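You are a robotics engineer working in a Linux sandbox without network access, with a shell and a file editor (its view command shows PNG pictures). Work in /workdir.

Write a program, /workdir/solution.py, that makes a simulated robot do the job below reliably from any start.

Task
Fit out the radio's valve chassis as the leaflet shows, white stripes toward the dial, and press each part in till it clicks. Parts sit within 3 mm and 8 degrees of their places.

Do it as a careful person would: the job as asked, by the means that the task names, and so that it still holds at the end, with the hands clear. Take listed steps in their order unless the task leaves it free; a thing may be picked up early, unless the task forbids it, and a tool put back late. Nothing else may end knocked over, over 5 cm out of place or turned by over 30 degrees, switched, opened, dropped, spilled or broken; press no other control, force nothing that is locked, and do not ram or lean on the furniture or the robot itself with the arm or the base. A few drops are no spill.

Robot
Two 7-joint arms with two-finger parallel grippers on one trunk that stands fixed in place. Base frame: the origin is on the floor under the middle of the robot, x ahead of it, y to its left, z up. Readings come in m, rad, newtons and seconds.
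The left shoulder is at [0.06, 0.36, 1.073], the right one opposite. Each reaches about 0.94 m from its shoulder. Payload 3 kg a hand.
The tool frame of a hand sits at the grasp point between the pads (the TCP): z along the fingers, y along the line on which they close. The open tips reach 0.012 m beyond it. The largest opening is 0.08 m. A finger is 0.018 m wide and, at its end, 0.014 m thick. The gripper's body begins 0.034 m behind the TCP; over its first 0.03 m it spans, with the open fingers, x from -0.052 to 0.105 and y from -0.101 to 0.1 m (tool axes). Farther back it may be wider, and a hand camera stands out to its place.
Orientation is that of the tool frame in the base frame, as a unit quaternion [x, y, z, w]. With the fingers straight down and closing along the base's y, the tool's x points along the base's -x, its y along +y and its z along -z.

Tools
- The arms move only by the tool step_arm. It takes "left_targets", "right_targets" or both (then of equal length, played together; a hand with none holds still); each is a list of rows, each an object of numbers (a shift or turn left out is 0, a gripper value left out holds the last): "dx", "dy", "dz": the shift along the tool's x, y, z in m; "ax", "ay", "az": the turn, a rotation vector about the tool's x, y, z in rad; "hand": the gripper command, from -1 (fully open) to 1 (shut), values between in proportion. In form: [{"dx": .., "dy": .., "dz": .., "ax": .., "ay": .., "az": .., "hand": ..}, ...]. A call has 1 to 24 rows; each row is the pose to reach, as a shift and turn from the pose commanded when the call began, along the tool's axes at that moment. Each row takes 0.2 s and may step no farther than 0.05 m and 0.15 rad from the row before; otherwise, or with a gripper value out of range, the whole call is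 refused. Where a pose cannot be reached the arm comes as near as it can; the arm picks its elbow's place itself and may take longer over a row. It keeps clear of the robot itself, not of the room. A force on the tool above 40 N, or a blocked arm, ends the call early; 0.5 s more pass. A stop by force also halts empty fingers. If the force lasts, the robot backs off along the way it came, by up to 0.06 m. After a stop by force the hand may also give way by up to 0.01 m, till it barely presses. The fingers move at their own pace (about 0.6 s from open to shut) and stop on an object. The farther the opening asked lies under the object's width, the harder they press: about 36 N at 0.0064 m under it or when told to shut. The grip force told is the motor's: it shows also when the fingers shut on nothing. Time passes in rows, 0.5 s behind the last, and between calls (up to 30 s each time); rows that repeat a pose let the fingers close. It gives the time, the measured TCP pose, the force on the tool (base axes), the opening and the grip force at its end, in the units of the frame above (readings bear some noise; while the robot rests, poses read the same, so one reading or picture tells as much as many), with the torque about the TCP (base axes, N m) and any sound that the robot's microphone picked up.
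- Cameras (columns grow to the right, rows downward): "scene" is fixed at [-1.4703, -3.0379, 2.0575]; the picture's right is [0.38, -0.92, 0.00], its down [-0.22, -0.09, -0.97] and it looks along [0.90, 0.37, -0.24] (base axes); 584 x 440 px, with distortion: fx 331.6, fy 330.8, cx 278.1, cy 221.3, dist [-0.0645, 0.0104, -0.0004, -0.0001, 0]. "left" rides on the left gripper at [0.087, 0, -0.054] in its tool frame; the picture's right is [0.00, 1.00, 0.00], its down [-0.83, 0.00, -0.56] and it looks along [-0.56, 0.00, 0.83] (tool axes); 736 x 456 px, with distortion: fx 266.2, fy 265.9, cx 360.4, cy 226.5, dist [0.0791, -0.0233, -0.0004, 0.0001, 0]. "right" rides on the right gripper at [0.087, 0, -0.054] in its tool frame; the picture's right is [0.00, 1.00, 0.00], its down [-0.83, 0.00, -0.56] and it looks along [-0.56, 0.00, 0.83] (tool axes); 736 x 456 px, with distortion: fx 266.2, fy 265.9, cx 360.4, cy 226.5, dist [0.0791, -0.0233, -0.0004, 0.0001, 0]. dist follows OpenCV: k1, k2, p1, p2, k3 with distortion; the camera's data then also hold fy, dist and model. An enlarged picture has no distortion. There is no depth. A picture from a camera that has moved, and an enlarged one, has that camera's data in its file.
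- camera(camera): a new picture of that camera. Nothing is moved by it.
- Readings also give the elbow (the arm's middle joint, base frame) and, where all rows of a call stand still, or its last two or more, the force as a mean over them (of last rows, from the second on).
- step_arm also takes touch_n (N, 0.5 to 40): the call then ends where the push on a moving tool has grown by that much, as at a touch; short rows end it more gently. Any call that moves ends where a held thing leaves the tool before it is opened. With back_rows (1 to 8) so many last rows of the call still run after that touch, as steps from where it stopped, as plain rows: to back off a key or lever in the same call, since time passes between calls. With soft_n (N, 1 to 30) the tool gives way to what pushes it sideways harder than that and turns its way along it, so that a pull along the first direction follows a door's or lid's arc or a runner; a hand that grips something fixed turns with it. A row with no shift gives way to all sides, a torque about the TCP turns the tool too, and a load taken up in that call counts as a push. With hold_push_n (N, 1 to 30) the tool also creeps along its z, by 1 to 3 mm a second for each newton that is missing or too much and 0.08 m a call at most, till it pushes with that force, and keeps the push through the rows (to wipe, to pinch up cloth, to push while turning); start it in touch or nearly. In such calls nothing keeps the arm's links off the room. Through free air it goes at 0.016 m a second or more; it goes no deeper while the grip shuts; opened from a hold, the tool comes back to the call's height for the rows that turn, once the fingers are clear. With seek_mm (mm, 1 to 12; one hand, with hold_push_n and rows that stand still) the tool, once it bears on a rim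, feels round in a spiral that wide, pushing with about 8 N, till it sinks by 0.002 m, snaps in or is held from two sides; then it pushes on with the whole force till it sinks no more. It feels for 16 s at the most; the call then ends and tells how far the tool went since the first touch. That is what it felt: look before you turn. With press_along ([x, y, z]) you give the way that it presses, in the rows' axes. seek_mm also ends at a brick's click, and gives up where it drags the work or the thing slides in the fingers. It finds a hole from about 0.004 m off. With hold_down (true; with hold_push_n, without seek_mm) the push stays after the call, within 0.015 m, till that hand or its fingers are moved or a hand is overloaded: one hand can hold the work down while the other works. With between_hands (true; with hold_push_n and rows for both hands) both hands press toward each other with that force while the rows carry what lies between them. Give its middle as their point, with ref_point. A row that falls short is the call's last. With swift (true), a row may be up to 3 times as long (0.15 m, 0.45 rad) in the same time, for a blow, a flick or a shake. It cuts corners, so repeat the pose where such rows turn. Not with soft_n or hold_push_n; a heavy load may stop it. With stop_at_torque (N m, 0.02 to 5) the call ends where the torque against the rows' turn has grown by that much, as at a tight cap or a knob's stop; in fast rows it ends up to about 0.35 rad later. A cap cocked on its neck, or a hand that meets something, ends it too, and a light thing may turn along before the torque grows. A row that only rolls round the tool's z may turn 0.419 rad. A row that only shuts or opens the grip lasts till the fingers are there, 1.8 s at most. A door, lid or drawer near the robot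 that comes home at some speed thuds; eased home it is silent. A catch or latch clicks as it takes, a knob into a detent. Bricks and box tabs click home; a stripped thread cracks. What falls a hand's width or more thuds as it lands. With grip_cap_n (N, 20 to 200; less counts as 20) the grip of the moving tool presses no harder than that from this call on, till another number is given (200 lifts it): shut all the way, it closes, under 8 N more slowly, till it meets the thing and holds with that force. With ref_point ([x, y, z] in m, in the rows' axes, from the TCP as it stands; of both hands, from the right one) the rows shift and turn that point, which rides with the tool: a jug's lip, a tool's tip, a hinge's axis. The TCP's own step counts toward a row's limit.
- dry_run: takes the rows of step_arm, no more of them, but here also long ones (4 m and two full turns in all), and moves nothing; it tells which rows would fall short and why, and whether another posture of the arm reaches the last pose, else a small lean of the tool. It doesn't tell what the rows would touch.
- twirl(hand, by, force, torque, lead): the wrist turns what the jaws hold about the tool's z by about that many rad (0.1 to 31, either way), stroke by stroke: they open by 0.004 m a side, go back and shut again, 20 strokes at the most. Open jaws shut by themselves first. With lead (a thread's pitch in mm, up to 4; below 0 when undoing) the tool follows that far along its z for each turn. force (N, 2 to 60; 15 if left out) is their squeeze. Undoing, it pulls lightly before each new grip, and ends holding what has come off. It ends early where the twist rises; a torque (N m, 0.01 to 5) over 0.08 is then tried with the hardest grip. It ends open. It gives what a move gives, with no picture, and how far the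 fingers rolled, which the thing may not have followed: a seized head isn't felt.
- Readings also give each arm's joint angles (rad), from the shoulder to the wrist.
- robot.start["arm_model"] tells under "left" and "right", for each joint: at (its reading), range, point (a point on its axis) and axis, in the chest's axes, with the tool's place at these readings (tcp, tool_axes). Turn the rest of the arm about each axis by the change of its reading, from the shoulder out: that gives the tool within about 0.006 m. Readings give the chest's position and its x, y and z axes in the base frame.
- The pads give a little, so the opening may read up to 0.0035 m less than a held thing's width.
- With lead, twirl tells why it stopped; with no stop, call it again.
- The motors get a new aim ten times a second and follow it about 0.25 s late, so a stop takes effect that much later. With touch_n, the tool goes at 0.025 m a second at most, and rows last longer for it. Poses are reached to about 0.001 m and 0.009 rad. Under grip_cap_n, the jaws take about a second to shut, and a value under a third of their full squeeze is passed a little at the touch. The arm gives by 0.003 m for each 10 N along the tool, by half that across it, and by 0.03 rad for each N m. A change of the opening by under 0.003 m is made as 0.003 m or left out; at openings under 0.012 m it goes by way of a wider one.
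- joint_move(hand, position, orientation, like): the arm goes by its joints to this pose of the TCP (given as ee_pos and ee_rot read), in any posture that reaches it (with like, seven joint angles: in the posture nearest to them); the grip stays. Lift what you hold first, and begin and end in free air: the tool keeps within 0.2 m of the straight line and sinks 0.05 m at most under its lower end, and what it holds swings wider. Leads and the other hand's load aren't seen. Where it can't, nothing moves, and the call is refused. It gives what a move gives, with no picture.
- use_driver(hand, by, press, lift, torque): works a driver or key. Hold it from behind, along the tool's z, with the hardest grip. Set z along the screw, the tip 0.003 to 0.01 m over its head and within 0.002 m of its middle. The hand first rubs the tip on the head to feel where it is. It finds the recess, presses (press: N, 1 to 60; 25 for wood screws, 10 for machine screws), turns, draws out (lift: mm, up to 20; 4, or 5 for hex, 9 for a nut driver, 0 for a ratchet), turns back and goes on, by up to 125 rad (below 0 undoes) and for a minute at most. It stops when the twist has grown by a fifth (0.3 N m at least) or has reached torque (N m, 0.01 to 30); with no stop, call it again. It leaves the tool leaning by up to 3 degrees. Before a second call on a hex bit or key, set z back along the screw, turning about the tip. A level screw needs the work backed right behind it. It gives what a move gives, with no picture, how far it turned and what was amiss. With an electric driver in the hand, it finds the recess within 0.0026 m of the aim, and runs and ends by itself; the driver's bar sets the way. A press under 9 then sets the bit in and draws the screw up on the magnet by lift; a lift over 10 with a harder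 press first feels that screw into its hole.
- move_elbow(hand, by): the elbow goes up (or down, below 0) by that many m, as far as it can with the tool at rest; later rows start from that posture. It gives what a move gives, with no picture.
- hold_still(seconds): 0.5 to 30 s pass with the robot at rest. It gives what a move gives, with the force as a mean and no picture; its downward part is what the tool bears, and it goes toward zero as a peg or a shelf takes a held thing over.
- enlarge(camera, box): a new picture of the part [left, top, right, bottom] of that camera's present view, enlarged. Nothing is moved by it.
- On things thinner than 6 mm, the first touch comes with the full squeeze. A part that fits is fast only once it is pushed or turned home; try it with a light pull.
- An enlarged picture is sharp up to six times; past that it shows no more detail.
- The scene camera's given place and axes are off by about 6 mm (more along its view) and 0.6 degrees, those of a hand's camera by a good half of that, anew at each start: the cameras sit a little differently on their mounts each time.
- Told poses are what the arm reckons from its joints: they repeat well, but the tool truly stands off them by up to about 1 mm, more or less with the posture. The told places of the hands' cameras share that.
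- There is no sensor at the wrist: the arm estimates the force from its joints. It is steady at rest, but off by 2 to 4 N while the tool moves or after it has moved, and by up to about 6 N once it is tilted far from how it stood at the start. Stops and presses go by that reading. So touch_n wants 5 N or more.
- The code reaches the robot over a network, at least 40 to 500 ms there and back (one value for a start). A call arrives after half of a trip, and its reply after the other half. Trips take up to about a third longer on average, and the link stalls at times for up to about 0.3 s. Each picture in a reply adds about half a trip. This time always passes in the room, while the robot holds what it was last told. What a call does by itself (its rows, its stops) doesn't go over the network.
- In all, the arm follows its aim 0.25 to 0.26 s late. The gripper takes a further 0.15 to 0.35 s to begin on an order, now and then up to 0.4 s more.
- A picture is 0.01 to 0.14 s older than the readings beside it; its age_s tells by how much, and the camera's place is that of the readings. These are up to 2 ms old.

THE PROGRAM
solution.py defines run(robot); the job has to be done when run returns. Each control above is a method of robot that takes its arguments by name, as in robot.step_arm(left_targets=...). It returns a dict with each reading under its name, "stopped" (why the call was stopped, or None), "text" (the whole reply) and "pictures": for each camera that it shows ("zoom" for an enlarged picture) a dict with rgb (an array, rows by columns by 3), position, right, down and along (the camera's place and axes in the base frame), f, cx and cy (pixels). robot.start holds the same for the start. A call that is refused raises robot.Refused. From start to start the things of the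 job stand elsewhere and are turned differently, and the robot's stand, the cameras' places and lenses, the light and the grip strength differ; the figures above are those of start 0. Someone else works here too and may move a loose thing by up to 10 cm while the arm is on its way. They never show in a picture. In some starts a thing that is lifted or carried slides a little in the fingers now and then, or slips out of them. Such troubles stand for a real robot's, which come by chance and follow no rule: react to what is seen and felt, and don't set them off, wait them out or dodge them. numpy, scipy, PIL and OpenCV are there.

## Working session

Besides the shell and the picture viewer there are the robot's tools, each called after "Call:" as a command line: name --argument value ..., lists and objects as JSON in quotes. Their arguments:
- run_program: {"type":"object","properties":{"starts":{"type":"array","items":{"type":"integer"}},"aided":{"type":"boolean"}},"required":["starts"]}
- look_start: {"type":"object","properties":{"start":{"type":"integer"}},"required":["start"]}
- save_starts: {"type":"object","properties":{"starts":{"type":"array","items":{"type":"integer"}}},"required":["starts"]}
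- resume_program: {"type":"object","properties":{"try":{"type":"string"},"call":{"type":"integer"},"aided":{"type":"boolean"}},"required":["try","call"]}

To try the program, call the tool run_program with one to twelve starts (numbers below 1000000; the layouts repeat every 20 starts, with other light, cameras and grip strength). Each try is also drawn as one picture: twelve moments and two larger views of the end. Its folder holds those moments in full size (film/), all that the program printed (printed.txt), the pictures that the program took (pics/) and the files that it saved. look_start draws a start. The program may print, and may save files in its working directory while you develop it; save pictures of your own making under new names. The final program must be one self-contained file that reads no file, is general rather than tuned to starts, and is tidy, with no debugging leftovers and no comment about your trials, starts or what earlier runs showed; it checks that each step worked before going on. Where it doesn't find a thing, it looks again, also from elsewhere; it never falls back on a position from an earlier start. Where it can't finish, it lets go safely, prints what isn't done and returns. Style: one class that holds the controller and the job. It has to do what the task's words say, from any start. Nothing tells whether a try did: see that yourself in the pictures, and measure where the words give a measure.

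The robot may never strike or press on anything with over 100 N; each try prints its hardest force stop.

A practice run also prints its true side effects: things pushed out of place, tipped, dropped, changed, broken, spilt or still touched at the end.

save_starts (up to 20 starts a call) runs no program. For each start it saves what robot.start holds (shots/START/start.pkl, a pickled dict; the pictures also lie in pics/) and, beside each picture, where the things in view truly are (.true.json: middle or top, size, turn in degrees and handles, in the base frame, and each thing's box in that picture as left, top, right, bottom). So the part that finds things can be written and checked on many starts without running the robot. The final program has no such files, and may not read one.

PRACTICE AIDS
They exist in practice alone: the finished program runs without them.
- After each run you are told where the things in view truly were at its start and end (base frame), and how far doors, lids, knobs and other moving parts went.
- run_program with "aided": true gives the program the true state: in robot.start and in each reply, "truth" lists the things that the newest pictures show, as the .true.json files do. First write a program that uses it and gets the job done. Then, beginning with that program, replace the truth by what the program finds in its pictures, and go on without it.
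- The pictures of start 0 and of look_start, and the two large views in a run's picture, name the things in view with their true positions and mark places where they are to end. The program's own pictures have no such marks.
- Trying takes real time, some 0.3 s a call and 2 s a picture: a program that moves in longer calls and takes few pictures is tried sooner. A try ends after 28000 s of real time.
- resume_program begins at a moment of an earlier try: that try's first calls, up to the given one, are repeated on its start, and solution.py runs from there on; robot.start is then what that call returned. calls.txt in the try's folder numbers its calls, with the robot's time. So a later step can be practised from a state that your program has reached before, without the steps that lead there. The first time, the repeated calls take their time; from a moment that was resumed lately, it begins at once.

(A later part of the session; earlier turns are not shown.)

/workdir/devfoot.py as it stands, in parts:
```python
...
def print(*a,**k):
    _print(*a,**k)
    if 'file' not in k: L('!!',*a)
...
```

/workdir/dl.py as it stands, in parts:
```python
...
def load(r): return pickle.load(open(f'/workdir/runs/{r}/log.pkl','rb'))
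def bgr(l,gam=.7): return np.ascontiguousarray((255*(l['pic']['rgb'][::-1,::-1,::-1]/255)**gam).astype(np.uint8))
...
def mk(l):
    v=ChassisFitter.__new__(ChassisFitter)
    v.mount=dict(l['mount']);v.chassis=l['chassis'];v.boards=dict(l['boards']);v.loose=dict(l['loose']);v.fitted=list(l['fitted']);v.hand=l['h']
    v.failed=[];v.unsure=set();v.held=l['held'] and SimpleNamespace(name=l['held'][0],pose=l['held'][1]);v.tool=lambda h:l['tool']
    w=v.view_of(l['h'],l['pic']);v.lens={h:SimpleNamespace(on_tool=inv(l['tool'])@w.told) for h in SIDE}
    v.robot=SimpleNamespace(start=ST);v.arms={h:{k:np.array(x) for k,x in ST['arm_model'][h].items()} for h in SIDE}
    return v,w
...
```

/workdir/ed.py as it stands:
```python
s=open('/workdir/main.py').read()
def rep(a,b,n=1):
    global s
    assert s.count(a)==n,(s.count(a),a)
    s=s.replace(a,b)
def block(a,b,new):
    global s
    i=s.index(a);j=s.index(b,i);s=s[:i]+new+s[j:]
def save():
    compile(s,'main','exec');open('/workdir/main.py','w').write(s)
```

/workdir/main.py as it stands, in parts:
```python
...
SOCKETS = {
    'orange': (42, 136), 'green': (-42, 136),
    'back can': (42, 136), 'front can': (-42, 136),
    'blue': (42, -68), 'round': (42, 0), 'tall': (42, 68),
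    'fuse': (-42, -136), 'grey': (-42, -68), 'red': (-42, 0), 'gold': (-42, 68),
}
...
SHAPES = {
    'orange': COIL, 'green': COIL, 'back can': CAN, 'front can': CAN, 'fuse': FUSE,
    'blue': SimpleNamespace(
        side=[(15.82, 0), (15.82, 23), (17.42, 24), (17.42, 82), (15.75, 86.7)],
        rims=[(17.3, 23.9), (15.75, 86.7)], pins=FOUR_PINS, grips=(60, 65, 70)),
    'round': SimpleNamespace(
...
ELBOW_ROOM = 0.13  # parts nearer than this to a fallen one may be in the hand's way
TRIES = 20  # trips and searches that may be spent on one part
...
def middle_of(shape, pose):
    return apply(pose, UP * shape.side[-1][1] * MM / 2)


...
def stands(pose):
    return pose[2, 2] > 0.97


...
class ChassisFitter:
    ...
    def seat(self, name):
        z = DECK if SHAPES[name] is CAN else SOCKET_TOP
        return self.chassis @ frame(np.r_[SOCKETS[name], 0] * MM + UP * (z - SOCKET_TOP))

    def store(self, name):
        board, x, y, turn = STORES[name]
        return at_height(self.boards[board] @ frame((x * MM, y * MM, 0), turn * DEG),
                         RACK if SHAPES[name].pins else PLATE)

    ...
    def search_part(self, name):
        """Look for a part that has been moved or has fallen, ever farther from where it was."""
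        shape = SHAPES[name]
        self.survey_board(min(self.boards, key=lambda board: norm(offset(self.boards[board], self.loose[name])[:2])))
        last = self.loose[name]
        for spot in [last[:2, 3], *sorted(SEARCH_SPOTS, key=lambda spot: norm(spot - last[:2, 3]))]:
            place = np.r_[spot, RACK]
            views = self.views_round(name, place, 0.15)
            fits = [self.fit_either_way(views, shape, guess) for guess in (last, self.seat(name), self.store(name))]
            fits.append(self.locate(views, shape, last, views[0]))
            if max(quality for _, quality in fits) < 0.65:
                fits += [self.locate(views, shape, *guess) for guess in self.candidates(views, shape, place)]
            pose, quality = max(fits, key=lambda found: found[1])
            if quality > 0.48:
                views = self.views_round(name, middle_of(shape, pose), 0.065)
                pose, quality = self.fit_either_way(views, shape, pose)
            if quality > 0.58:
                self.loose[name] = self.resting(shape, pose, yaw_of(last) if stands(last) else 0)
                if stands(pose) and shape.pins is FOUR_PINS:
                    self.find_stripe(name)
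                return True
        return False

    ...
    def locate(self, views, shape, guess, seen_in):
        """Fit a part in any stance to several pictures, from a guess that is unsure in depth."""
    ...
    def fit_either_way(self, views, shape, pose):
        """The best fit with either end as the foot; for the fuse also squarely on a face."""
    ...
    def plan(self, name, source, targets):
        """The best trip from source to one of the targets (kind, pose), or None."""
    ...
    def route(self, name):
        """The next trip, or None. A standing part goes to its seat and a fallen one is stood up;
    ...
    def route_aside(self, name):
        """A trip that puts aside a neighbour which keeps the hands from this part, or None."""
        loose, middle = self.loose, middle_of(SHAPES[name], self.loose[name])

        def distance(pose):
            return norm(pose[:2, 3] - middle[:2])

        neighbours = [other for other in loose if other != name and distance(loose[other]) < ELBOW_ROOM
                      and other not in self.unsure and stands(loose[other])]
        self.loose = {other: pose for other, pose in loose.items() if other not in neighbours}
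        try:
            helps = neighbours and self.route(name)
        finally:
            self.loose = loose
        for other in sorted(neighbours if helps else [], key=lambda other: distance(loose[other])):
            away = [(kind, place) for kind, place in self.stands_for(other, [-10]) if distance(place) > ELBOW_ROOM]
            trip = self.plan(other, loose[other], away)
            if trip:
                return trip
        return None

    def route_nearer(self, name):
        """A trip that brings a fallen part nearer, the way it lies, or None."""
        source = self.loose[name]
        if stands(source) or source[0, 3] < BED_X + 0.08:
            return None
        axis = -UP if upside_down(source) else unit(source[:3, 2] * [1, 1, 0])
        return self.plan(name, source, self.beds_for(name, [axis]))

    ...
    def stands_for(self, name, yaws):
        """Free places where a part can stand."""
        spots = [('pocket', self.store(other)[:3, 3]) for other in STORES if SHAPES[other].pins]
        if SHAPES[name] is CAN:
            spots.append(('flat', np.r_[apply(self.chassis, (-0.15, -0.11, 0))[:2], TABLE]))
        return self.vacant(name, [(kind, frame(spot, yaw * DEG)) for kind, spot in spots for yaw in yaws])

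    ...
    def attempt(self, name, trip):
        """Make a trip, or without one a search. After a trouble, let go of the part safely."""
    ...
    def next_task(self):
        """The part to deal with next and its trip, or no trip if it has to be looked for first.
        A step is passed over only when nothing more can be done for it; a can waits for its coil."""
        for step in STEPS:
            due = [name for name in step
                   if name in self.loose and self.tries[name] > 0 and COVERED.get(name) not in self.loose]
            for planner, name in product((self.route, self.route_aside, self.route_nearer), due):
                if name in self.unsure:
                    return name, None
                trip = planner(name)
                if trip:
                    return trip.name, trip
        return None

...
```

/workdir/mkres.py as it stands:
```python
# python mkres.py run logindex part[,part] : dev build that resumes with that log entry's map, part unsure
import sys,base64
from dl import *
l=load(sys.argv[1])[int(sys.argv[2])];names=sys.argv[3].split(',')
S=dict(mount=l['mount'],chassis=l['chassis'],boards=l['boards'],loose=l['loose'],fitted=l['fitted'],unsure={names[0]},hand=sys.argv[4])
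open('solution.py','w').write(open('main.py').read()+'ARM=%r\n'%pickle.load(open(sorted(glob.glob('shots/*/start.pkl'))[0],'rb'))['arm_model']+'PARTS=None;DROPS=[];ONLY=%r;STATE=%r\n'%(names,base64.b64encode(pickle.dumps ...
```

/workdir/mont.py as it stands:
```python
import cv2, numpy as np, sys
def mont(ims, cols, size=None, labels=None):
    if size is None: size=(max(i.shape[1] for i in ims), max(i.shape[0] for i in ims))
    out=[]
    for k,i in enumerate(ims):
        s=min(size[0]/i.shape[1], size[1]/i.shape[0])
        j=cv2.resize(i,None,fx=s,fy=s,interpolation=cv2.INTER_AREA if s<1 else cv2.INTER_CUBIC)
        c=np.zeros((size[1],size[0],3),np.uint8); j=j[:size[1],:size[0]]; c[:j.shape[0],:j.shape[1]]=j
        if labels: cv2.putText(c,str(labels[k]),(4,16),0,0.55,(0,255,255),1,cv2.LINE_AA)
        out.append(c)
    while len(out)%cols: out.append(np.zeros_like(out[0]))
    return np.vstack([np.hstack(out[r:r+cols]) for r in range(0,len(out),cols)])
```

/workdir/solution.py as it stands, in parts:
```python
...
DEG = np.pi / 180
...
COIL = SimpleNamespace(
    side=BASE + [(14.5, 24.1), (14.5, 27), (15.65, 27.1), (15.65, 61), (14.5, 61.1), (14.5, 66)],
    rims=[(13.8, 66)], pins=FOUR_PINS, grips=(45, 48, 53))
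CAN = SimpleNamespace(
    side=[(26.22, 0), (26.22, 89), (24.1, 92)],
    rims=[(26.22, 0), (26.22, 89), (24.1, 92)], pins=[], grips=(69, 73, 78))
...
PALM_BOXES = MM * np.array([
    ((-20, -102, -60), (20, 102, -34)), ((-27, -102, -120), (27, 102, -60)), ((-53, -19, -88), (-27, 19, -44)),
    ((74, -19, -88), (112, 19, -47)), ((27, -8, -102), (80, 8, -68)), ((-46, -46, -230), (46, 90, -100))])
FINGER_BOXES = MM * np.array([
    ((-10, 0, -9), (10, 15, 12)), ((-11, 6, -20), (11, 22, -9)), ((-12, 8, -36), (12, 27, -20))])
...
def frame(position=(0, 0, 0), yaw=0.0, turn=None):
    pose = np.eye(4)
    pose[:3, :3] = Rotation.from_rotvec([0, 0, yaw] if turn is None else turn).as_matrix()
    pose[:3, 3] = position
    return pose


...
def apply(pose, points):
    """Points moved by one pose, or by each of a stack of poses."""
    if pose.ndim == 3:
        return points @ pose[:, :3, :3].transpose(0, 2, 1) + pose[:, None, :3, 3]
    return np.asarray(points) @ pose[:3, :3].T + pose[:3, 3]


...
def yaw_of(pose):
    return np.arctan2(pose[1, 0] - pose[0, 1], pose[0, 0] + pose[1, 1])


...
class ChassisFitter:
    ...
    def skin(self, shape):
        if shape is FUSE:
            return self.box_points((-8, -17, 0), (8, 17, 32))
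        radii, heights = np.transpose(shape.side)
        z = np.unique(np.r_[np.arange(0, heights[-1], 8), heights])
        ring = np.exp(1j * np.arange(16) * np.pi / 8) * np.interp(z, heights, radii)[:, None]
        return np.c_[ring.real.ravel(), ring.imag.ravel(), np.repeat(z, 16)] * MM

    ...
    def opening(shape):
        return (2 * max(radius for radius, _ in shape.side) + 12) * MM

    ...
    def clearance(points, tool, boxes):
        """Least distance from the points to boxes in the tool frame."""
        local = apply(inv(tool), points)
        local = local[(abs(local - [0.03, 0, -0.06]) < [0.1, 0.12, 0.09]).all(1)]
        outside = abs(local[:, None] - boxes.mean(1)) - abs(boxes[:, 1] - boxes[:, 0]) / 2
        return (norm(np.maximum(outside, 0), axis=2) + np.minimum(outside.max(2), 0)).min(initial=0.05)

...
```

```bash
cd /workdir && python - <<'EOF'
from ed import *
rep("""            fits = [self.fit_either_way(views, shape, guess) for guess in (last, self.seat(name), self.store(name))]
            fits.append(self.locate(views, shape, last, views[0]))
""","""            guesses = last, self.seat(name), self.store(name)
            fits = [self.fit_either_way(views, shape, guess) for guess in guesses]
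            fits += [self.locate(views, shape, guess, views[0]) for guess in guesses]
""")
save()
EOF
export OMP_NUM_THREADS=1 OPENBLAS_NUM_THREADS=1; time timeout 570 python t27.py "range(60)" | cut -c1-150
```

```text
4 round unfinished tal:ls gre:lp rou:lb rou:lp gre:ls red:ls gol:ls 50s
7 tall unfinished fus:rs gre:ls red:ls gol:ls 21s
10 round unfinished tal:ls gol:lp rou:lb rou:lp rou:lp rou:ls gre:ls red:ls gol:ls 30s
13 tall unfinished red:lp tal:lb tal:lp tal:ls gre:ls red:ls gol:ls 21s
21 back can in order fro:rp bac:rb bac:lf bac:ls fro:ls blu:ls rou:ls tal:ls fus:rs gre:ls red:ls gol:ls 16s
23 orange in order gre:rp gre:ls fro:rf ora:rb ora:lp ora:ls bac:rp bac:ls fro:ls blu:ls rou:ls tal:ls fus:rs gre:ls red:ls gol:ls 38s
27 orange in order gre:ls bac:rf ora:rb ora:lp ora:ls bac:ls fro:rp fro:ls blu:ls rou:ls tal:ls fus:rs gre:ls red:ls gol:ls 36s
32 tall unfinished red:lp tal:lb tal:rp tal:rp tal:ls gre:ls red:ls gol:ls 25s
36 back can unfinished fro:rp fro:ls blu:ls rou:ls tal:ls fus:rs gre:ls red:ls gol:ls 29s
43 front can unfinished blu:ls rou:ls tal:ls fus:rs gre:ls red:ls gol:ls 19s
50 round unfinished tal:ls gre:lp rou:lb rou:lp rou:ls gre:ls red:ls gol:ls 21s
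51 back can in order fro:rp fro:ls blu:ls bac:rb bac:lp bac:ls rou:ls tal:ls fus:rs gre:ls red:ls gol:ls 18s
52 tall unfinished fus:rs gre:ls red:ls gol:ls 36s
55 tall unfinished red:lp tal:lb tal:rp tal:rp tal:ls gre:ls red:ls gol:ls 20s
56 back can in order fro:rp bac:rb bac:lf bac:ls fro:ls blu:ls rou:ls tal:ls fus:rs gre:ls red:ls gol:ls 16s
57 orange in order gre:ls bac:rf ora:rb ora:lp ora:ls bac:ls fro:rp fro:ls blu:ls rou:ls tal:ls fus:rs gre:ls red:ls gol:ls 43s
Counter({'free': 44, 'unfinished': 10, 'in order': 6})
[4, 7, 10, 13, 21, 23, 27, 32, 36, 43, 50, 51, 52, 55, 56, 57]
real	5m31.709s
user	10m28.452s
sys	0m0.535s
```

```bash
cd /workdir && python - <<'EOF'
from ed import *
block("        neighbours = [other for other in loose if other != name","    def route_nearer(self",'''        def helps(moved):
            self.loose = {other: pose for other, pose in loose.items() if other not in neighbours} | moved
            try:
                return self.route(name) is not None
            finally:
                self.loose = loose

        neighbours = [other for other in loose if other != name and distance(loose[other]) < ELBOW_ROOM
                      and other not in self.unsure and stands(loose[other])]
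        if not neighbours or not helps({}):
            return None
        for other in sorted(neighbours, key=lambda other: distance(loose[other])):
            away = [(kind, place) for kind, place in self.stands_for(other, [-10]) if distance(place) > ELBOW_ROOM]
            while trip := self.plan(other, loose[other], away):
                if helps({other: trip.target}):
                    return trip
                away = [(kind, place) for kind, place in away if place is not trip.target]
        return None

''')
rep("""            for planner, name in product((self.route, self.route_aside, self.route_nearer), due):
                if name in self.unsure:
                    return name, None
                trip = planner(name)
                if trip:
                    return trip.name, trip
""","""            for name in due:
                if name in self.unsure:
                    return name, None
                if trip := self.route(name) or self.route_aside(name):
                    return trip.name, trip
            for name in due:
                if trip := self.route_nearer(name):
                    return name, trip
""")
save()
EOF
export OMP_NUM_THREADS=1 OPENBLAS_NUM_THREADS=1; time timeout 570 python t27.py "[4, 10, 13, 21, 23, 27, 32, 50, 51, 55, 56, 57]" | cut -c1-170
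```

```text
4 round in order tal:lp gre:lp rou:lb rou:lp rou:ls tal:ls fus:ls gre:ls red:ls gol:ls 25s
10 round in order gol:lp rou:lb rou:lp rou:ls tal:ls gol:lp fus:ls gre:ls red:ls gol:ls 23s
13 tall in order red:lp tal:lb tal:lp tal:ls red:lp fus:rs gre:ls red:ls gol:ls 19s
21 back can in order blu:rp bac:rb bac:lf bac:ls fro:rp fro:ls blu:ls rou:ls tal:ls fus:rs gre:ls red:ls gol:ls 27s
23 orange in order fro:rf ora:rb ora:lp ora:ls gre:rp gre:ls bac:rp bac:ls fro:ls blu:ls rou:ls tal:ls fus:rs gre:ls red:ls gol:ls 29s
27 orange in order bac:rf ora:rb ora:lp ora:ls gre:ls bac:ls fro:rp fro:ls blu:ls rou:ls tal:ls fus:rs gre:ls red:ls gol:ls 27s
32 tall in order red:lp tal:lb tal:rp tal:rp tal:ls red:lp fus:rs gre:ls red:ls gol:ls 30s
50 round in order tal:lp gre:lp rou:lb rou:lp rou:ls tal:ls fus:ls gre:ls red:ls gol:ls 21s
51 back can in order fro:rp fro:ls blu:ls bac:rb bac:lp bac:ls rou:ls tal:ls fus:rs gre:ls red:ls gol:ls 21s
55 tall in order red:lp tal:lb tal:rp tal:rp tal:ls red:lp fus:rs gre:ls red:ls gol:ls 22s
56 back can in order blu:rp bac:rb bac:lp bac:ls fro:rp fro:ls blu:rs rou:ls tal:ls fus:rs gre:ls red:ls gol:ls 23s
57 orange in order bac:rf gre:ls ora:rb ora:lp ora:ls bac:ls fro:rp fro:ls blu:ls rou:ls tal:ls fus:rs gre:ls red:ls gol:ls 53s
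Counter({'in order': 12})
[4, 10, 13, 21, 23, 27, 32, 50, 51, 55, 56, 57]
real	3m56.384s
user	6m59.548s
sys	0m0.584s
```

```bash
cd /workdir && cat > mkres0.py <<'EOF'
# dev build for resume_program that surveys anew
import pickle
open('solution.py','w').write(open('main.py').read()+'ARM=%r\n'%pickle.load(open('shots/0/start.pkl','rb'))['arm_model']+'PARTS=None;DROPS=[];STATE=None\n'+open('devfoot.py').read())
EOF
python mkres0.py && python -m py_compile solution.py && cp main.py main_v6.py; awk 'length>120' main.py
```

```text
(no output)
```

Call:
resume_program --try "032_start60" --call 56 --aided true

```text
start 60: the program ran to its end; ended at 1754 s after 511 calls; force stops 0; side effects: radio orange on the floor; picture: runs/034_start60/film.png
truly, at the start (base frame, m): valve chassis middle [0.77, 0.109, 0.79], turned -87.0 degrees; gold radio valve middle [0.675, 0.369, 0.805], turned -104.0 degrees; red radio valve middle [0.649, 0.498, 0.8], turned -59.0 degrees; grey radio valve middle [0.662, 0.434, 0.808], turned -69.0 degrees; tall clear radio valve middle [0.72, 0.513, 0.818], turned -49.0 degrees; round clear radio valve middle [0.733, 0.448, 0.806], turned -94.0 degrees; green coil middle [0.65, -0.264, 0.797], turned -72.0 degrees; orange coil middle [0.667, -0.133, 0.797], turned -117.0 degrees; blue capacitor middle [0.739, -0.142, 0.806], turned -82.0 degrees; white fuse plug middle [0.658, -0.198, 0.78], turned -97.0 degrees; screening can middle [0.809, -0.178, 0.798], turned -97.0 degrees; screening can middle [0.799, -0.257, 0.798], turned -97.0 degrees; coil board middle [0.731, -0.208, 0.756], turned -97.0 degrees; valve board middle [0.733, 0.448, 0.756], turned -79.0 degrees
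truly, at the end (base frame, m): valve chassis middle [0.77, 0.109, 0.79], turned -87.0 degrees; gold radio valve middle [0.731, 0.175, 0.837], turned -87.0 degrees; red radio valve middle [0.734, 0.107, 0.832], turned -87.0 degrees; grey radio valve middle [0.738, 0.039, 0.84], turned -87.0 degrees; tall clear radio valve middle [0.814, 0.179, 0.85], turned -87.0 degrees; round clear radio valve middle [0.818, 0.112, 0.838], turned -86.0 degrees; orange coil middle [0.79, -1.663, 0.016], turned 165.0 degrees; blue capacitor middle [0.822, 0.044, 0.838], turned -87.0 degrees; white fuse plug middle [0.742, -0.029, 0.812], turned -87.0 degrees; screening can middle [0.632, -0.01, 0.786], turned -98.0 degrees; screening can middle [0.727, 0.243, 0.831], turned -88.0 degrees; valve board middle [0.733, 0.448, 0.756], turned -79.0 degrees
orange: it is not where it was expected
orange: it is not where it was expected
orange: it is not found
orange: it is not found
Not fitted: orange, back can
```

```bash
cd /workdir && cp main_v4.py solution.py; cut -c1-200 runs/034_start60/dev.txt | grep -v "  chassis" | sed -n 5,34p; python - <<'EOF'
from dl import *
L=load('034_start60')
for i,l in enumerate(L[:45]):
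    if i>=16: print(i,l['tag'][:14],[(t['name'][:6],t['centre'],t['tilt']) for t in l['truth'] or [] if 'orange' in t['name']],end=' | ')
cv2.imwrite('v/c.png',mont([bgr(l) for l in L[16:34]],6,(260,162),list(range(16,34))))
EOF
```

```text
orange left seat [810.2 247.7 804.0 y3.3] h45 y0 t30 m18 t 165.3
  spot#10  [11.2 -9.8 -0.5] q0.19 err[-96.8  84.7  -6. ] yaw-83 tilt88
!! orange: it is not where it was expected
board coils [732.0 -206.9 752.0 y-8.0] # 12
  SEARCH orange True [784.2 -209.2 786.3 y-123.1] axis [-5.5 -8.4  0.1] err[ 8.8 14.1  0.4] yaw-178 tilt88 # 18 cpu 60
front can right pocket [668.9 -131.4 772.0 y-10.0] h78 y40 t30 m15 t 228.6
  spot#19  [ 1.6 -1.4 -0. ] q0.67 err[ 0.1  0.5 -0. ] yaw1 tilt0
  spot#20  [-0.  -0.1 -0. ] q0.58 err[ 0.   0.4 -0. ] yaw1 tilt0
  held#21 [ 0. -0. -0. -0.  0.  0.] q0.88 err[-0.3  0.3 -0.1] yaw1 tilt0 w 0.0532
  spot#21 pocket [-1.8 -1.9  0. ] q0.62 
  held#22 [ 0.1 -0.1 -0.3 -0.   0.   0. ] q0.88 err[-0.6  0.4  0. ] yaw1 tilt0 w 0.0532
  spot#22 pocket [ 0. -0.  0.] q0.63 
  push 6 gap -0.2 [-1.1, -1.7, 0.7]
  spot#23  [-0.  -0.3  0. ] q0.75 err[-0.3 -0.3 -0. ] yaw2 tilt0
back can right flat [632.4 -9.0 740.0 y-10.0] h69 y-50 t20 m16 t 286.2
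  spot#24  [ 2.1  0.4 -0. ] q0.72 err[-0.1 -0.5 -0. ] yaw-2 tilt0
  spot#25  [-0.2  0.4 -0. ] q0.80 err[-0.2 -0.1 -0. ] yaw-2 tilt0
   > heard: thud t 328.5
  held#26 [-0.2 -0.3  0.  -0.1  0.  -0. ] q0.79 err[ 0.1 -0.2 -0.4] yaw-3 tilt0 w 0.0528
  push 6 gap -0.1 [-1.9, -1.2, 0.3]
  spot#27  [-0.2 -0.3  0. ] q0.77 err[ 0.1  0.8 -0. ] yaw-2 tilt0
green left seat [726.3 242.8 804.0 y3.3] h45 y-20 t45 m13 t 354.2
  spot#28  [-1.5 -0.5  0.3] q0.94 err[-0.8  0.9 -0. ] yaw-1 tilt0
  spot#29  [ 0.  -0.5  0.1] q0.84 err[-0.6  0.4 -0. ] yaw-1 tilt0
  held#30 [-0.   0.2 -0.5  0.1 -0.1  0. ] q0.94 err[-1.5 -0.1 -0.7] yaw-1 tilt0 w 0.0289
  push 6 gap 1.2 [-1.2, 2.6, -0.6]
  push 22 gap 1.1 [-3.6, 1.5, 1.6]
   > heard: snap t 418.7
  push 28 gap 0.0 [-2.2, 1.4, -0.7]
  spot#31  [-0.  -0.1  0. ] q0.93 err[-1.  -0.2 -0.3] yaw0 tilt0
16 overview orang [('orange', [0.771, -0.23, 0.786], 88)] | 17 overview orang [('orange', [0.771, -0.23, 0.786], 88)] | 18 overview orang [('orange', [0.771, -0.23, 0.786], 88)] | 19 sight front ca [('orange', [0.771, -0.23, 0.786], 88)] | 20 sight front ca [('orange', [0.771, -0.23, 0.786], 88)] | 21 aim front can [('orange', [0.771, -0.23, 0.786], 88)] | 22 aim front can [('orange', [0.771, -0.23, 0.786], 88)] | 23 sight front ca [('orange', [0.771, -0.23, 0.786], 88)] | 24 sight back can [('orange', [0.771, -0.23, 0.786], 88)] | 25 sight back can [('orange', [0.771, -0.23, 0.786], 88)] | 26 aim back can [('orange', [0.79, -1.663, 0.016], 92)] | 27 sight back can [('orange', [0.79, -1.663, 0.016], 92)] | 28 sight green [('orange', [0.79, -1.663, 0.016], 92)] | 29 sight green [('orange', [0.79, -1.663, 0.016], 92)] | 30 aim green [('orange', [0.79, -1.663, 0.016], 92)] | 31 sight green [('orange', [0.79, -1.663, 0.016], 92)] | 32 sight orange [('orange',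 [0.79, -1.663, 0.016], 92)] | 33 overview orang [('orange', [0.79, -1.663, 0.016], 92)] | 34 overview orang [('orange', [0.79, -1.663, 0.016], 92)] | 35 overview orang [('orange', [0.79, -1.663, 0.016], 92)] | 36 overview orang [('orange', [0.79, -1.663, 0.016], 92)] | 37 overview orang [('orange', [0.79, -1.663, 0.016], 92)] | 38 overview orang [('orange', [0.79, -1.663, 0.016], 92)] | 39 overview orang [('orange', [0.79, -1.663, 0.016], 92)] | 40 overview orang [('orange', [0.79, -1.663, 0.016], 92)] | 41 overview orang [('orange', [0.79, -1.663, 0.016], 92)] | 42 overview orang [('orange', [0.79, -1.663, 0.016], 92)] | 43 overview orang [('orange', [0.79, -1.663, 0.016], 92)] | 44 overview orang [('orange', [0.79, -1.663, 0.016], 92)] | 
```

View /workdir/v/c.png

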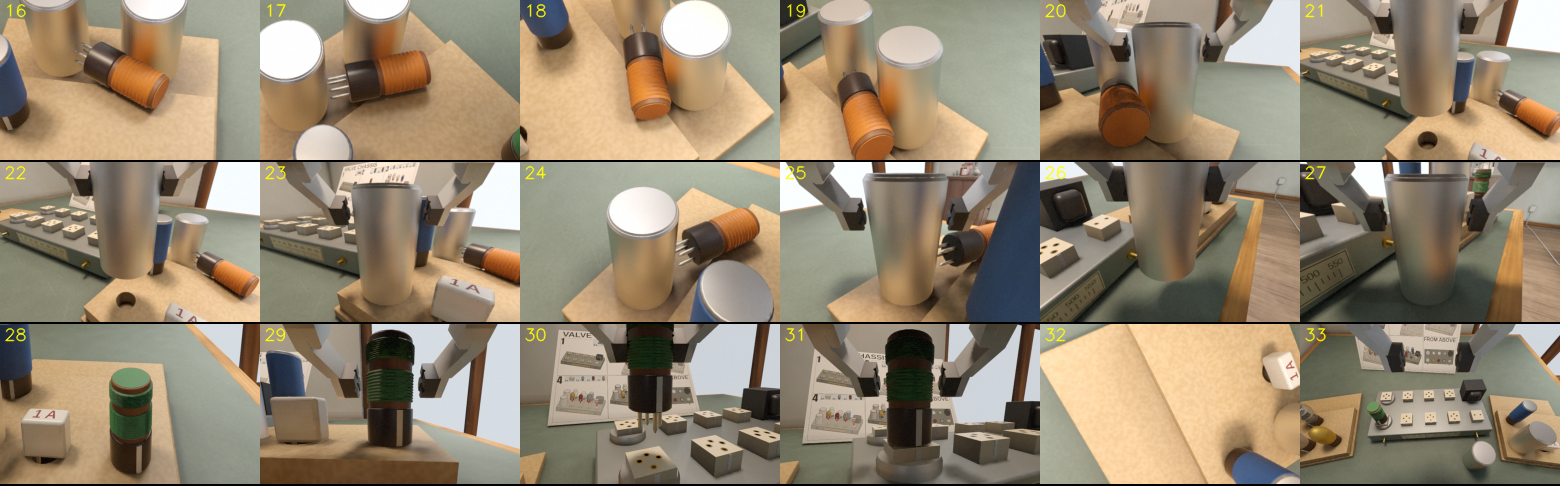

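```bash
cd /workdir && python - <<'EOF'
from ed import *
block("    def route_aside(self, name):","    def route_nearer(self",'''    def route_aside(self, name):
        """A trip that puts aside the one neighbour which keeps the hands from this part, or None."""
        loose, middle = self.loose, middle_of(SHAPES[name], self.loose[name])

        def has_route(places):
            self.loose = places
            try:
                return self.route(name) is not None
            finally:
                self.loose = loose

        for other, pose in loose.items():
            rest = {part: place for part, place in loose.items() if part != other}
            if (other == name or other in self.unsure or not stands(pose)
                    or norm(pose[:2, 3] - middle[:2]) > ELBOW_ROOM or not has_route(rest)):
                continue
            places = self.stands_for(other, [-10])
            while trip := self.plan(other, pose, places):
                if has_route(rest | {other: trip.target}):
                    return trip
                places = [(kind, place) for kind, place in places if place is not trip.target]
        return None

''')
save()
EOF
cat > t30.py <<'EOF'
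from dl import *
v,_=mk(load('034_start60')[19]);v.clicked=set();v.tries=dict.fromkeys(SOCKETS,TRIES);v.troubles=();v.survey_chassis=lambda:None;v.search_part=lambda n:True
def carry(m,t): print(m,t.hand,t.kind,t.target[:2,3]*1000,'%.0fs'%(time.time()-t0),flush=True);v.loose[m]=t.target;return t.kind=='seat'
v.carry=carry;t0=time.time()
while (t:=v.next_task()) and len(v.fitted)<4: v.attempt(*t)
EOF
export OMP_NUM_THREADS=1 OPENBLAS_NUM_THREADS=1; python t30.py; time timeout 480 python t27.py "[4, 10, 13, 21, 23, 27, 32, 50, 51, 55, 56, 57]" | cut -c1-170
```

```text
front can right flat [632.4  -9. ] 45s
orange right pocket [ 668.9 -131.4] 46s
orange left seat [810.1 247.5] 46s
green left seat [726.3 242.8] 47s
back can right pocket [ 668.9 -131.4] 48s
back can left seat [810.1 247.5] 48s
front can left seat [726.3 242.8] 49s
4 round in order gre:lp rou:lb rou:lp rou:lp rou:ls tal:ls gre:lp fus:ls gre:ls red:ls gol:ls 19s
10 round in order gre:lp rou:lb rou:rp rou:ls tal:ls gre:lp fus:ls gre:ls red:ls gol:ls 22s
13 tall in order red:lp tal:lb tal:lp tal:ls fus:rs gre:ls red:ls gol:ls 18s
21 back can in order fro:rp bac:rb bac:lf bac:ls fro:ls blu:ls rou:ls tal:ls fus:rs gre:ls red:ls gol:ls 21s
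23 orange in order fro:rf ora:rb ora:lp ora:ls gre:rp gre:ls bac:rp bac:ls fro:ls blu:ls rou:ls tal:ls fus:rs gre:ls red:ls gol:ls 58s
27 orange in order bac:rf ora:rb ora:lp ora:ls gre:ls bac:ls fro:rp fro:ls blu:ls rou:ls tal:ls fus:rs gre:ls red:ls gol:ls 39s
32 tall in order gre:lp tal:lb tal:rp tal:rp tal:ls gre:lp fus:rs gre:ls red:ls gol:ls 26s
50 round in order gre:lp rou:lb rou:rp rou:ls tal:ls gre:lp fus:ls gre:ls red:ls gol:ls 22s
51 back can in order fro:rp fro:ls blu:ls bac:rb bac:lp bac:ls rou:ls tal:ls fus:rs gre:ls red:ls gol:ls 19s
55 tall in order gre:lp tal:lb tal:rp tal:rp tal:ls gre:lp fus:rs gre:ls red:ls gol:ls 24s
56 back can in order fro:rp bac:rb bac:lf bac:ls fro:ls blu:ls rou:ls tal:ls fus:rs gre:ls red:ls gol:ls 24s
57 orange in order gre:ls blu:rp ora:rb ora:lp ora:ls bac:rp bac:ls fro:rp fro:ls blu:rs rou:ls tal:ls fus:rs gre:ls red:ls gol:ls 155s
Counter({'in order': 12})
[4, 10, 13, 21, 23, 27, 32, 50, 51, 55, 56, 57]
real	5m51.028s
user	8m57.186s
sys	0m0.595s
```

```bash
cd /workdir && python mkres0.py && python -m py_compile solution.py && cp main.py main_v6.py; awk 'length>120' main.py
```

```text
(no output)
```

Call:
resume_program --try "032_start60" --call 56 --aided true

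```text
start 60: the program ran to its end; ended at 1652 s after 471 calls; force stops 0; side effects: radio orange on the floor; picture: runs/035_start60/film.png
truly, at the start (base frame, m): valve chassis middle [0.77, 0.109, 0.79], turned -87.0 degrees; gold radio valve middle [0.675, 0.369, 0.805], turned -104.0 degrees; red radio valve middle [0.649, 0.498, 0.8], turned -59.0 degrees; grey radio valve middle [0.662, 0.434, 0.808], turned -69.0 degrees; tall clear radio valve middle [0.72, 0.513, 0.818], turned -49.0 degrees; round clear radio valve middle [0.733, 0.448, 0.806], turned -94.0 degrees; green coil middle [0.65, -0.264, 0.797], turned -72.0 degrees; orange coil middle [0.667, -0.133, 0.797], turned -117.0 degrees; blue capacitor middle [0.739, -0.142, 0.806], turned -82.0 degrees; white fuse plug middle [0.658, -0.198, 0.78], turned -97.0 degrees; screening can middle [0.809, -0.178, 0.798], turned -97.0 degrees; screening can middle [0.799, -0.257, 0.798], turned -97.0 degrees; coil board middle [0.731, -0.208, 0.756], turned -97.0 degrees; valve board middle [0.733, 0.448, 0.756], turned -79.0 degrees
truly, at the end (base frame, m): valve chassis middle [0.77, 0.109, 0.79], turned -87.0 degrees; gold radio valve middle [0.731, 0.175, 0.837], turned -87.0 degrees; red radio valve middle [0.734, 0.107, 0.832], turned -87.0 degrees; grey radio valve middle [0.738, 0.039, 0.84], turned -87.0 degrees; tall clear radio valve middle [0.814, 0.179, 0.85], turned -87.0 degrees; round clear radio valve middle [0.818, 0.112, 0.838], turned -86.0 degrees; orange coil middle [1.233, -0.485, 0.016], turned 147.0 degrees; blue capacitor middle [0.822, 0.044, 0.838], turned -87.0 degrees; white fuse plug middle [0.742, -0.029, 0.812], turned -87.0 degrees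; screening can middle [0.813, -0.177, 0.798], turned -96.0 degrees; screening can middle [0.727, 0.243, 0.831], turned -87.0 degrees; valve board middle [0.733, 0.448, 0.756], turned -79.0 degrees
orange: it is not where it was expected
orange: it is not where it was expected
orange: it is not found
orange: it is not found
Not fitted: orange, back can
```

```bash
cd /workdir && cp main_v4.py solution.py; cut -c1-200 runs/035_start60/dev.txt | grep -v "  chassis" | sed -n 9,22p; python - <<'EOF'
from dl import *
L=load('035_start60')
for i,l in enumerate(L[:26]):
    if i>=18: print(i,l['tag'][:14],[(t['centre'],t['tilt']) for t in l['truth'] or [] if 'orange' in t['name']])
ims=[bgr(l) for l in L[19:23]]
for r,k in (('033_start60',20),('034_start60',20)): ims.append(bgr(load(r)[k]))
cv2.imwrite('v/c.png',mont(ims,3,(500,310),['35:19','35:20','35:21','35:22','33:20','34:20']))
for r in ('033_start60','034_start60','035_start60'):
    l=load(r)[20];v,_=mk(l);T=l['tool'];f=FINGER_BOXES+[0,v.opening(CAN)/2,0];P=apply(v.loose['orange'],v.skin(COIL))
    print(r,T[:3,3]*1000,yaw_of(T@frame(turn=[0,np.pi,0]))/DEG,np.degrees(np.arccos(-T[2,2])),'room fingers %.1f palm %.1f'%(1000*v.clearance(P,T,np.vstack([f,f*[1,-1,1]])),1000*v.clearance(P,T,PALM_BOXES)),'can-coil %.1f'%(1000*(norm(P[:,:2]-v.loose['front can'][:2,3],axis=1).min()-.02622)))
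EOF
```

```text
  SEARCH orange True [784.1 -209.1 785.4 y-123.2] axis [-5.5 -8.4  0.3] err[ 8.8 14.2 -0.3] yaw-178 tilt88 # 18 cpu 60
front can right flat [632.1 -8.9 740.0 y-10.0] h78 y40 t30 m15 t 230.8
  spot#19  [ 1.9 -1.2 -0. ] q0.68 err[ 0.4  0.6 -0. ] yaw1 tilt0
  spot#20  [-0.3 -0.1 -0. ] q0.60 err[ 0.1  0.6 -0. ] yaw1 tilt0
   > heard: thud, thud t 282.5
  held#21 [ 0.2 -0.6 -0.1 -0.2 -0.1 -0. ] q0.79 err[0.1 0.  0.6] yaw1 tilt0 w 0.0536
  push 6 gap -0.2 [-1.2, -2.4, 2.8]
  spot#22  [ 0.  -1.5  0. ] q0.70 err[-0.1 -0.4 -0. ] yaw0 tilt0
orange right pocket [668.9 -131.4 772.0 y-25.0] h45 y-20 t50 m14 t 303.2
!! orange: it is not where it was expected
board coils [732.0 -206.9 752.0 y-8.0] # 25
  SEARCH orange False [784.1 -209.1 785.4 y-123.2] axis [-5.5 -8.4  0.3] err[-453.   269.6  769.7] yaw-0 tilt92 # 64 cpu 549
!! orange: it is not found
board coils [732.0 -206.9 752.0 y-8.0] # 66
18 overview orang [([0.771, -0.23, 0.786], 88)]
19 sight front ca [([0.771, -0.23, 0.786], 88)]
20 sight front ca [([0.771, -0.23, 0.786], 88)]
21 aim front can [([1.233, -0.485, 0.016], 92)]
22 sight front ca [([1.233, -0.485, 0.016], 92)]
23 sight orange [([1.233, -0.485, 0.016], 92)]
24 overview orang [([1.233, -0.485, 0.016], 92)]
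25 overview orang [([1.233, -0.485, 0.016], 92)]
033_start60 [ 801.8 -258.7  825. ] 22.08472044092413 30.137497039725435 room fingers 8.6 palm 41.8 can-coil -0.6
034_start60 [ 801.5 -257.7  830.4] 31.727811455154335 30.183601021430967 room fingers 12.9 palm 47.5 can-coil -0.8
035_start60 [ 801.8 -258.4  829.9] 31.988621794321038 30.165095276846007 room fingers 12.8 palm 46.6 can-coil -0.4
```

View /workdir/v/c.png

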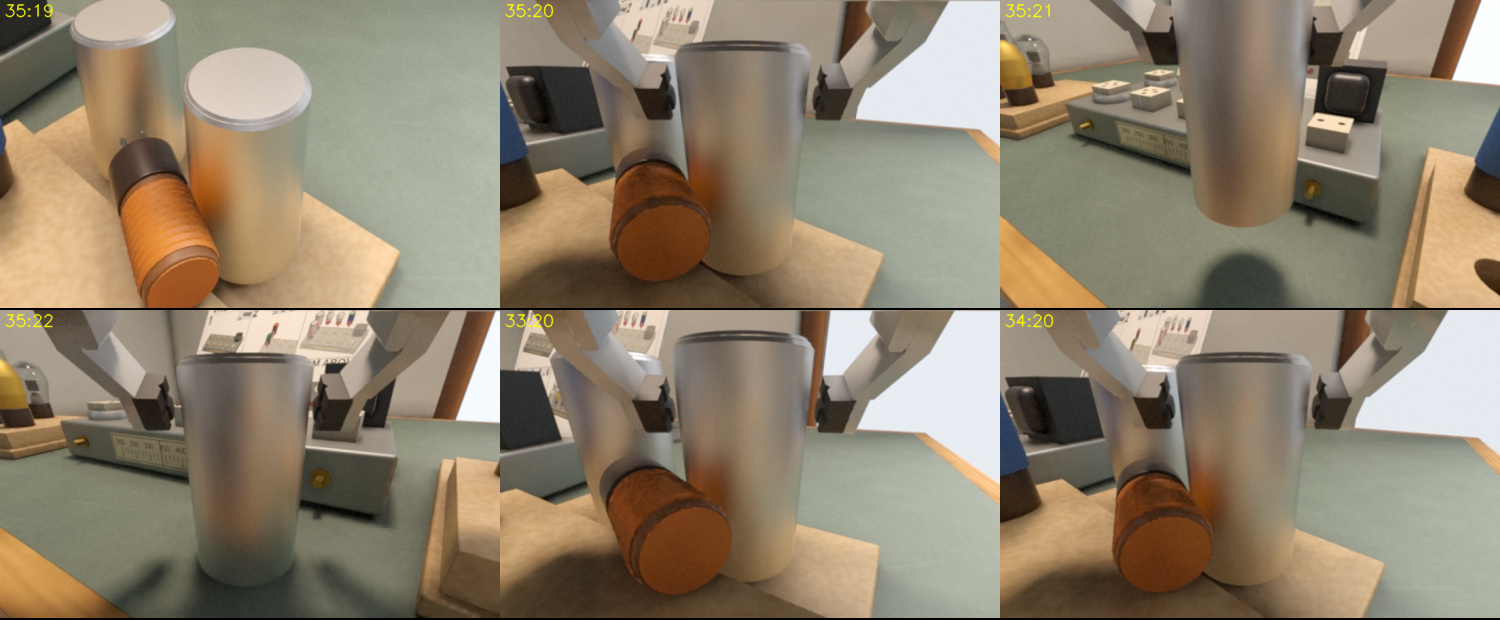

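```bash
cd /workdir; sed -n 238,241p runs/033_start60/calls.txt; python mkres.py 033_start60 47 "orange,back can,front can,blue,fuse" left && python -m py_compile solution.py
```

```text
238 552.2 s enlarge
239 555.6 s joint_move
240 555.8 s enlarge
241 560.3 s joint_move
```

Call:
resume_program --try "033_start60" --call 240 --aided true

```text
start 60: the program ran to its end; ended at 1170 s after 312 calls; force stops 0; side effects: none; picture: runs/036_start60/film.png
truly, at the start (base frame, m): valve chassis middle [0.77, 0.109, 0.79], turned -87.0 degrees; gold radio valve middle [0.675, 0.369, 0.805], turned -104.0 degrees; red radio valve middle [0.649, 0.498, 0.8], turned -59.0 degrees; grey radio valve middle [0.662, 0.434, 0.808], turned -69.0 degrees; tall clear radio valve middle [0.72, 0.513, 0.818], turned -49.0 degrees; round clear radio valve middle [0.733, 0.448, 0.806], turned -94.0 degrees; green coil middle [0.65, -0.264, 0.797], turned -72.0 degrees; orange coil middle [0.667, -0.133, 0.797], turned -117.0 degrees; blue capacitor middle [0.739, -0.142, 0.806], turned -82.0 degrees; white fuse plug middle [0.658, -0.198, 0.78], turned -97.0 degrees; screening can middle [0.809, -0.178, 0.798], turned -97.0 degrees; screening can middle [0.799, -0.257, 0.798], turned -97.0 degrees; coil board middle [0.731, -0.208, 0.756], turned -97.0 degrees; valve board middle [0.733, 0.448, 0.756], turned -79.0 degrees
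truly, at the end (base frame, m): valve chassis middle [0.77, 0.109, 0.79], turned -87.0 degrees; gold radio valve middle [0.675, 0.369, 0.805], turned -104.0 degrees; red radio valve middle [0.649, 0.498, 0.8], turned -59.0 degrees; grey radio valve middle [0.662, 0.434, 0.808], turned -69.0 degrees; tall clear radio valve middle [0.72, 0.513, 0.818], turned -49.0 degrees; round clear radio valve middle [0.733, 0.448, 0.806], turned -94.0 degrees; green coil middle [0.727, 0.243, 0.829], turned -87.0 degrees; orange coil middle [0.811, 0.247, 0.829], turned -86.0 degrees; blue capacitor middle [0.822, 0.044, 0.838], turned -86.0 degrees; white fuse plug middle [0.742, -0.029, 0.812], turned -87.0 degrees; screening can middle [0.811, 0.247, 0.831], turned -83.0 degrees; screening can middle [0.727, 0.243, 0.831], turned -88.0 degrees; valve board middle [0.733, 0.448, 0.756], turned -79.0 degrees
orange: the hand did not get there (out of reach)
Not fitted: round, tall, grey, red, gold
```

```bash
cd /workdir && cp main_v4.py solution.py; cmp main.py main_v6.py; cut -c1-220 runs/036_start60/dev.txt | grep -v "  chassis\|push\|spot\|held" | head -30
```

```text
board valves [735.4 447.2 752.0 y12.0] # 1
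  SEARCH orange True [619.2 135.4 758.7 y-123.1] axis [-5.5 -8.4 -0.4] err[ 8.1 15.1  2.4] yaw178 tilt92 # 7 cpu 17
orange right pocket [650.5 -262.1 772.0 y0.0] h45 y0 t40 m10 t 583.1
   REFUSED joint_move it found no way there; nothing moved [0.6450023464223793, -0.26229263634393635, 1.08] [ 1.8  1.  -1.7  2.3  1.5  0.7 -0.7] [-0.08, 0.67, 1.091, 1.496, 2.412, -0.433, 0.157]
   REFUSED joint_move it found no way there; nothing moved [0.6031670577370633, 0.037034560609343944, 1.0806666666666667] [ 0.2  0.7  0.6  1.6  2.3 -0.2  0. ] [-0.08, 0.67, 1.091, 1.496, 2.412, -0.433, 0.157]
   REFUSED joint_move it found no way there; nothing moved [0.6115341154741264, -0.02283087878131211, 1.0805333333333333] [ 0.5  0.8  0.1  1.8  2.1 -0.1 -0.1] [-0.08, 0.67, 1.091, 1.496, 2.412, -0.433, 0.157]
   REFUSED joint_move it found no way there; nothing moved [0.6199011732111896, -0.08269631817196817, 1.0804] [ 0.8  0.8 -0.3  1.9  2.   0.1 -0.3] [-0.08, 0.67, 1.091, 1.496, 2.412, -0.433, 0.157]
   REFUSED joint_move it found no way there; nothing moved [0.6282682309482529, -0.14256175756262424, 1.0802666666666667] [ 1.1  0.9 -0.8  2.   1.8  0.3 -0.4] [-0.08, 0.67, 1.091, 1.496, 2.412, -0.433, 0.157]
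   REFUSED joint_move it found no way there; nothing moved [0.636635288685316, -0.20242719695328026, 1.0801333333333334] [ 1.5  0.9 -1.2  2.1  1.6  0.5 -0.6] [-0.08, 0.67, 1.091, 1.496, 2.412, -0.433, 0.157]
   REFUSED joint_move it found no way there; nothing moved [0.6450023464223793, -0.26229263634393635, 1.08] [ 1.8  1.  -1.7  2.3  1.5  0.7 -0.7] [-0.08, 0.67, 1.091, 1.496, 2.412, -0.433, 0.157]
!! orange: the hand did not get there (out of reach)
board coils [732.0 -206.9 752.0 y-8.0] # 11
  SEARCH orange True [619.8 72.7 758.3 y-111.3] axis [-3.6 -9.3 -0.4] err[ 5.9 16.2  2. ] yaw179 tilt92 # 17 cpu 19
orange right pocket [650.5 -262.1 772.0 y25.0] h45 y0 t60 m9 t 704.5
   REFUSED joint_move it found no way there; nothing moved [0.6477210504671228, -0.26357660023397206, 1.08] [ 0.4 -0.  -0.2  2.2  2.1  0.2 -2.2] [0.698, 0.18, -0.119, 1.963, 0.628, 0.611, 2.066]
board coils [732.0 -206.9 752.0 y-8.0] # 24
  SEARCH orange True [647.6 -265.0 772.6 y165.0] axis [ 0.  0. 10.] err[-0.4  0.   0.6] yaw2 tilt0 # 34 cpu 28
orange right pocket [650.5 -262.1 772.0 y-10.0] h45 y-50 t30 m16 t 822.3
orange left seat [810.2 247.8 804.0 y3.2] h53 y-40 t30 m15 t 878.1
   > heard: snap t 924.4
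back can right pocket [650.5 -262.1 772.0 y-10.0] h69 y20 t20 m16 t 929.8
back can left seat [809.8 247.3 785.0 y3.3] h73 y-40 t35 m17 t 976.1
   > heard: snap t 1021.4
front can left seat [725.7 242.8 784.7 y3.3] h73 y0 t30 m18 t 1026.8
   > heard: snap t 1067.3
blue left seat [821.7 44.1 803.7 y3.3] h60 y-30 t30 m17 t 1073.6
   > heard: snap t 1113.9
fuse left seat [741.5 -28.9 803.6 y3.3] h23 y0 t25 m16 t 1119.3
   > heard: snap t 1160.9
!! Not fitted: round, tall, grey, red, gold
```

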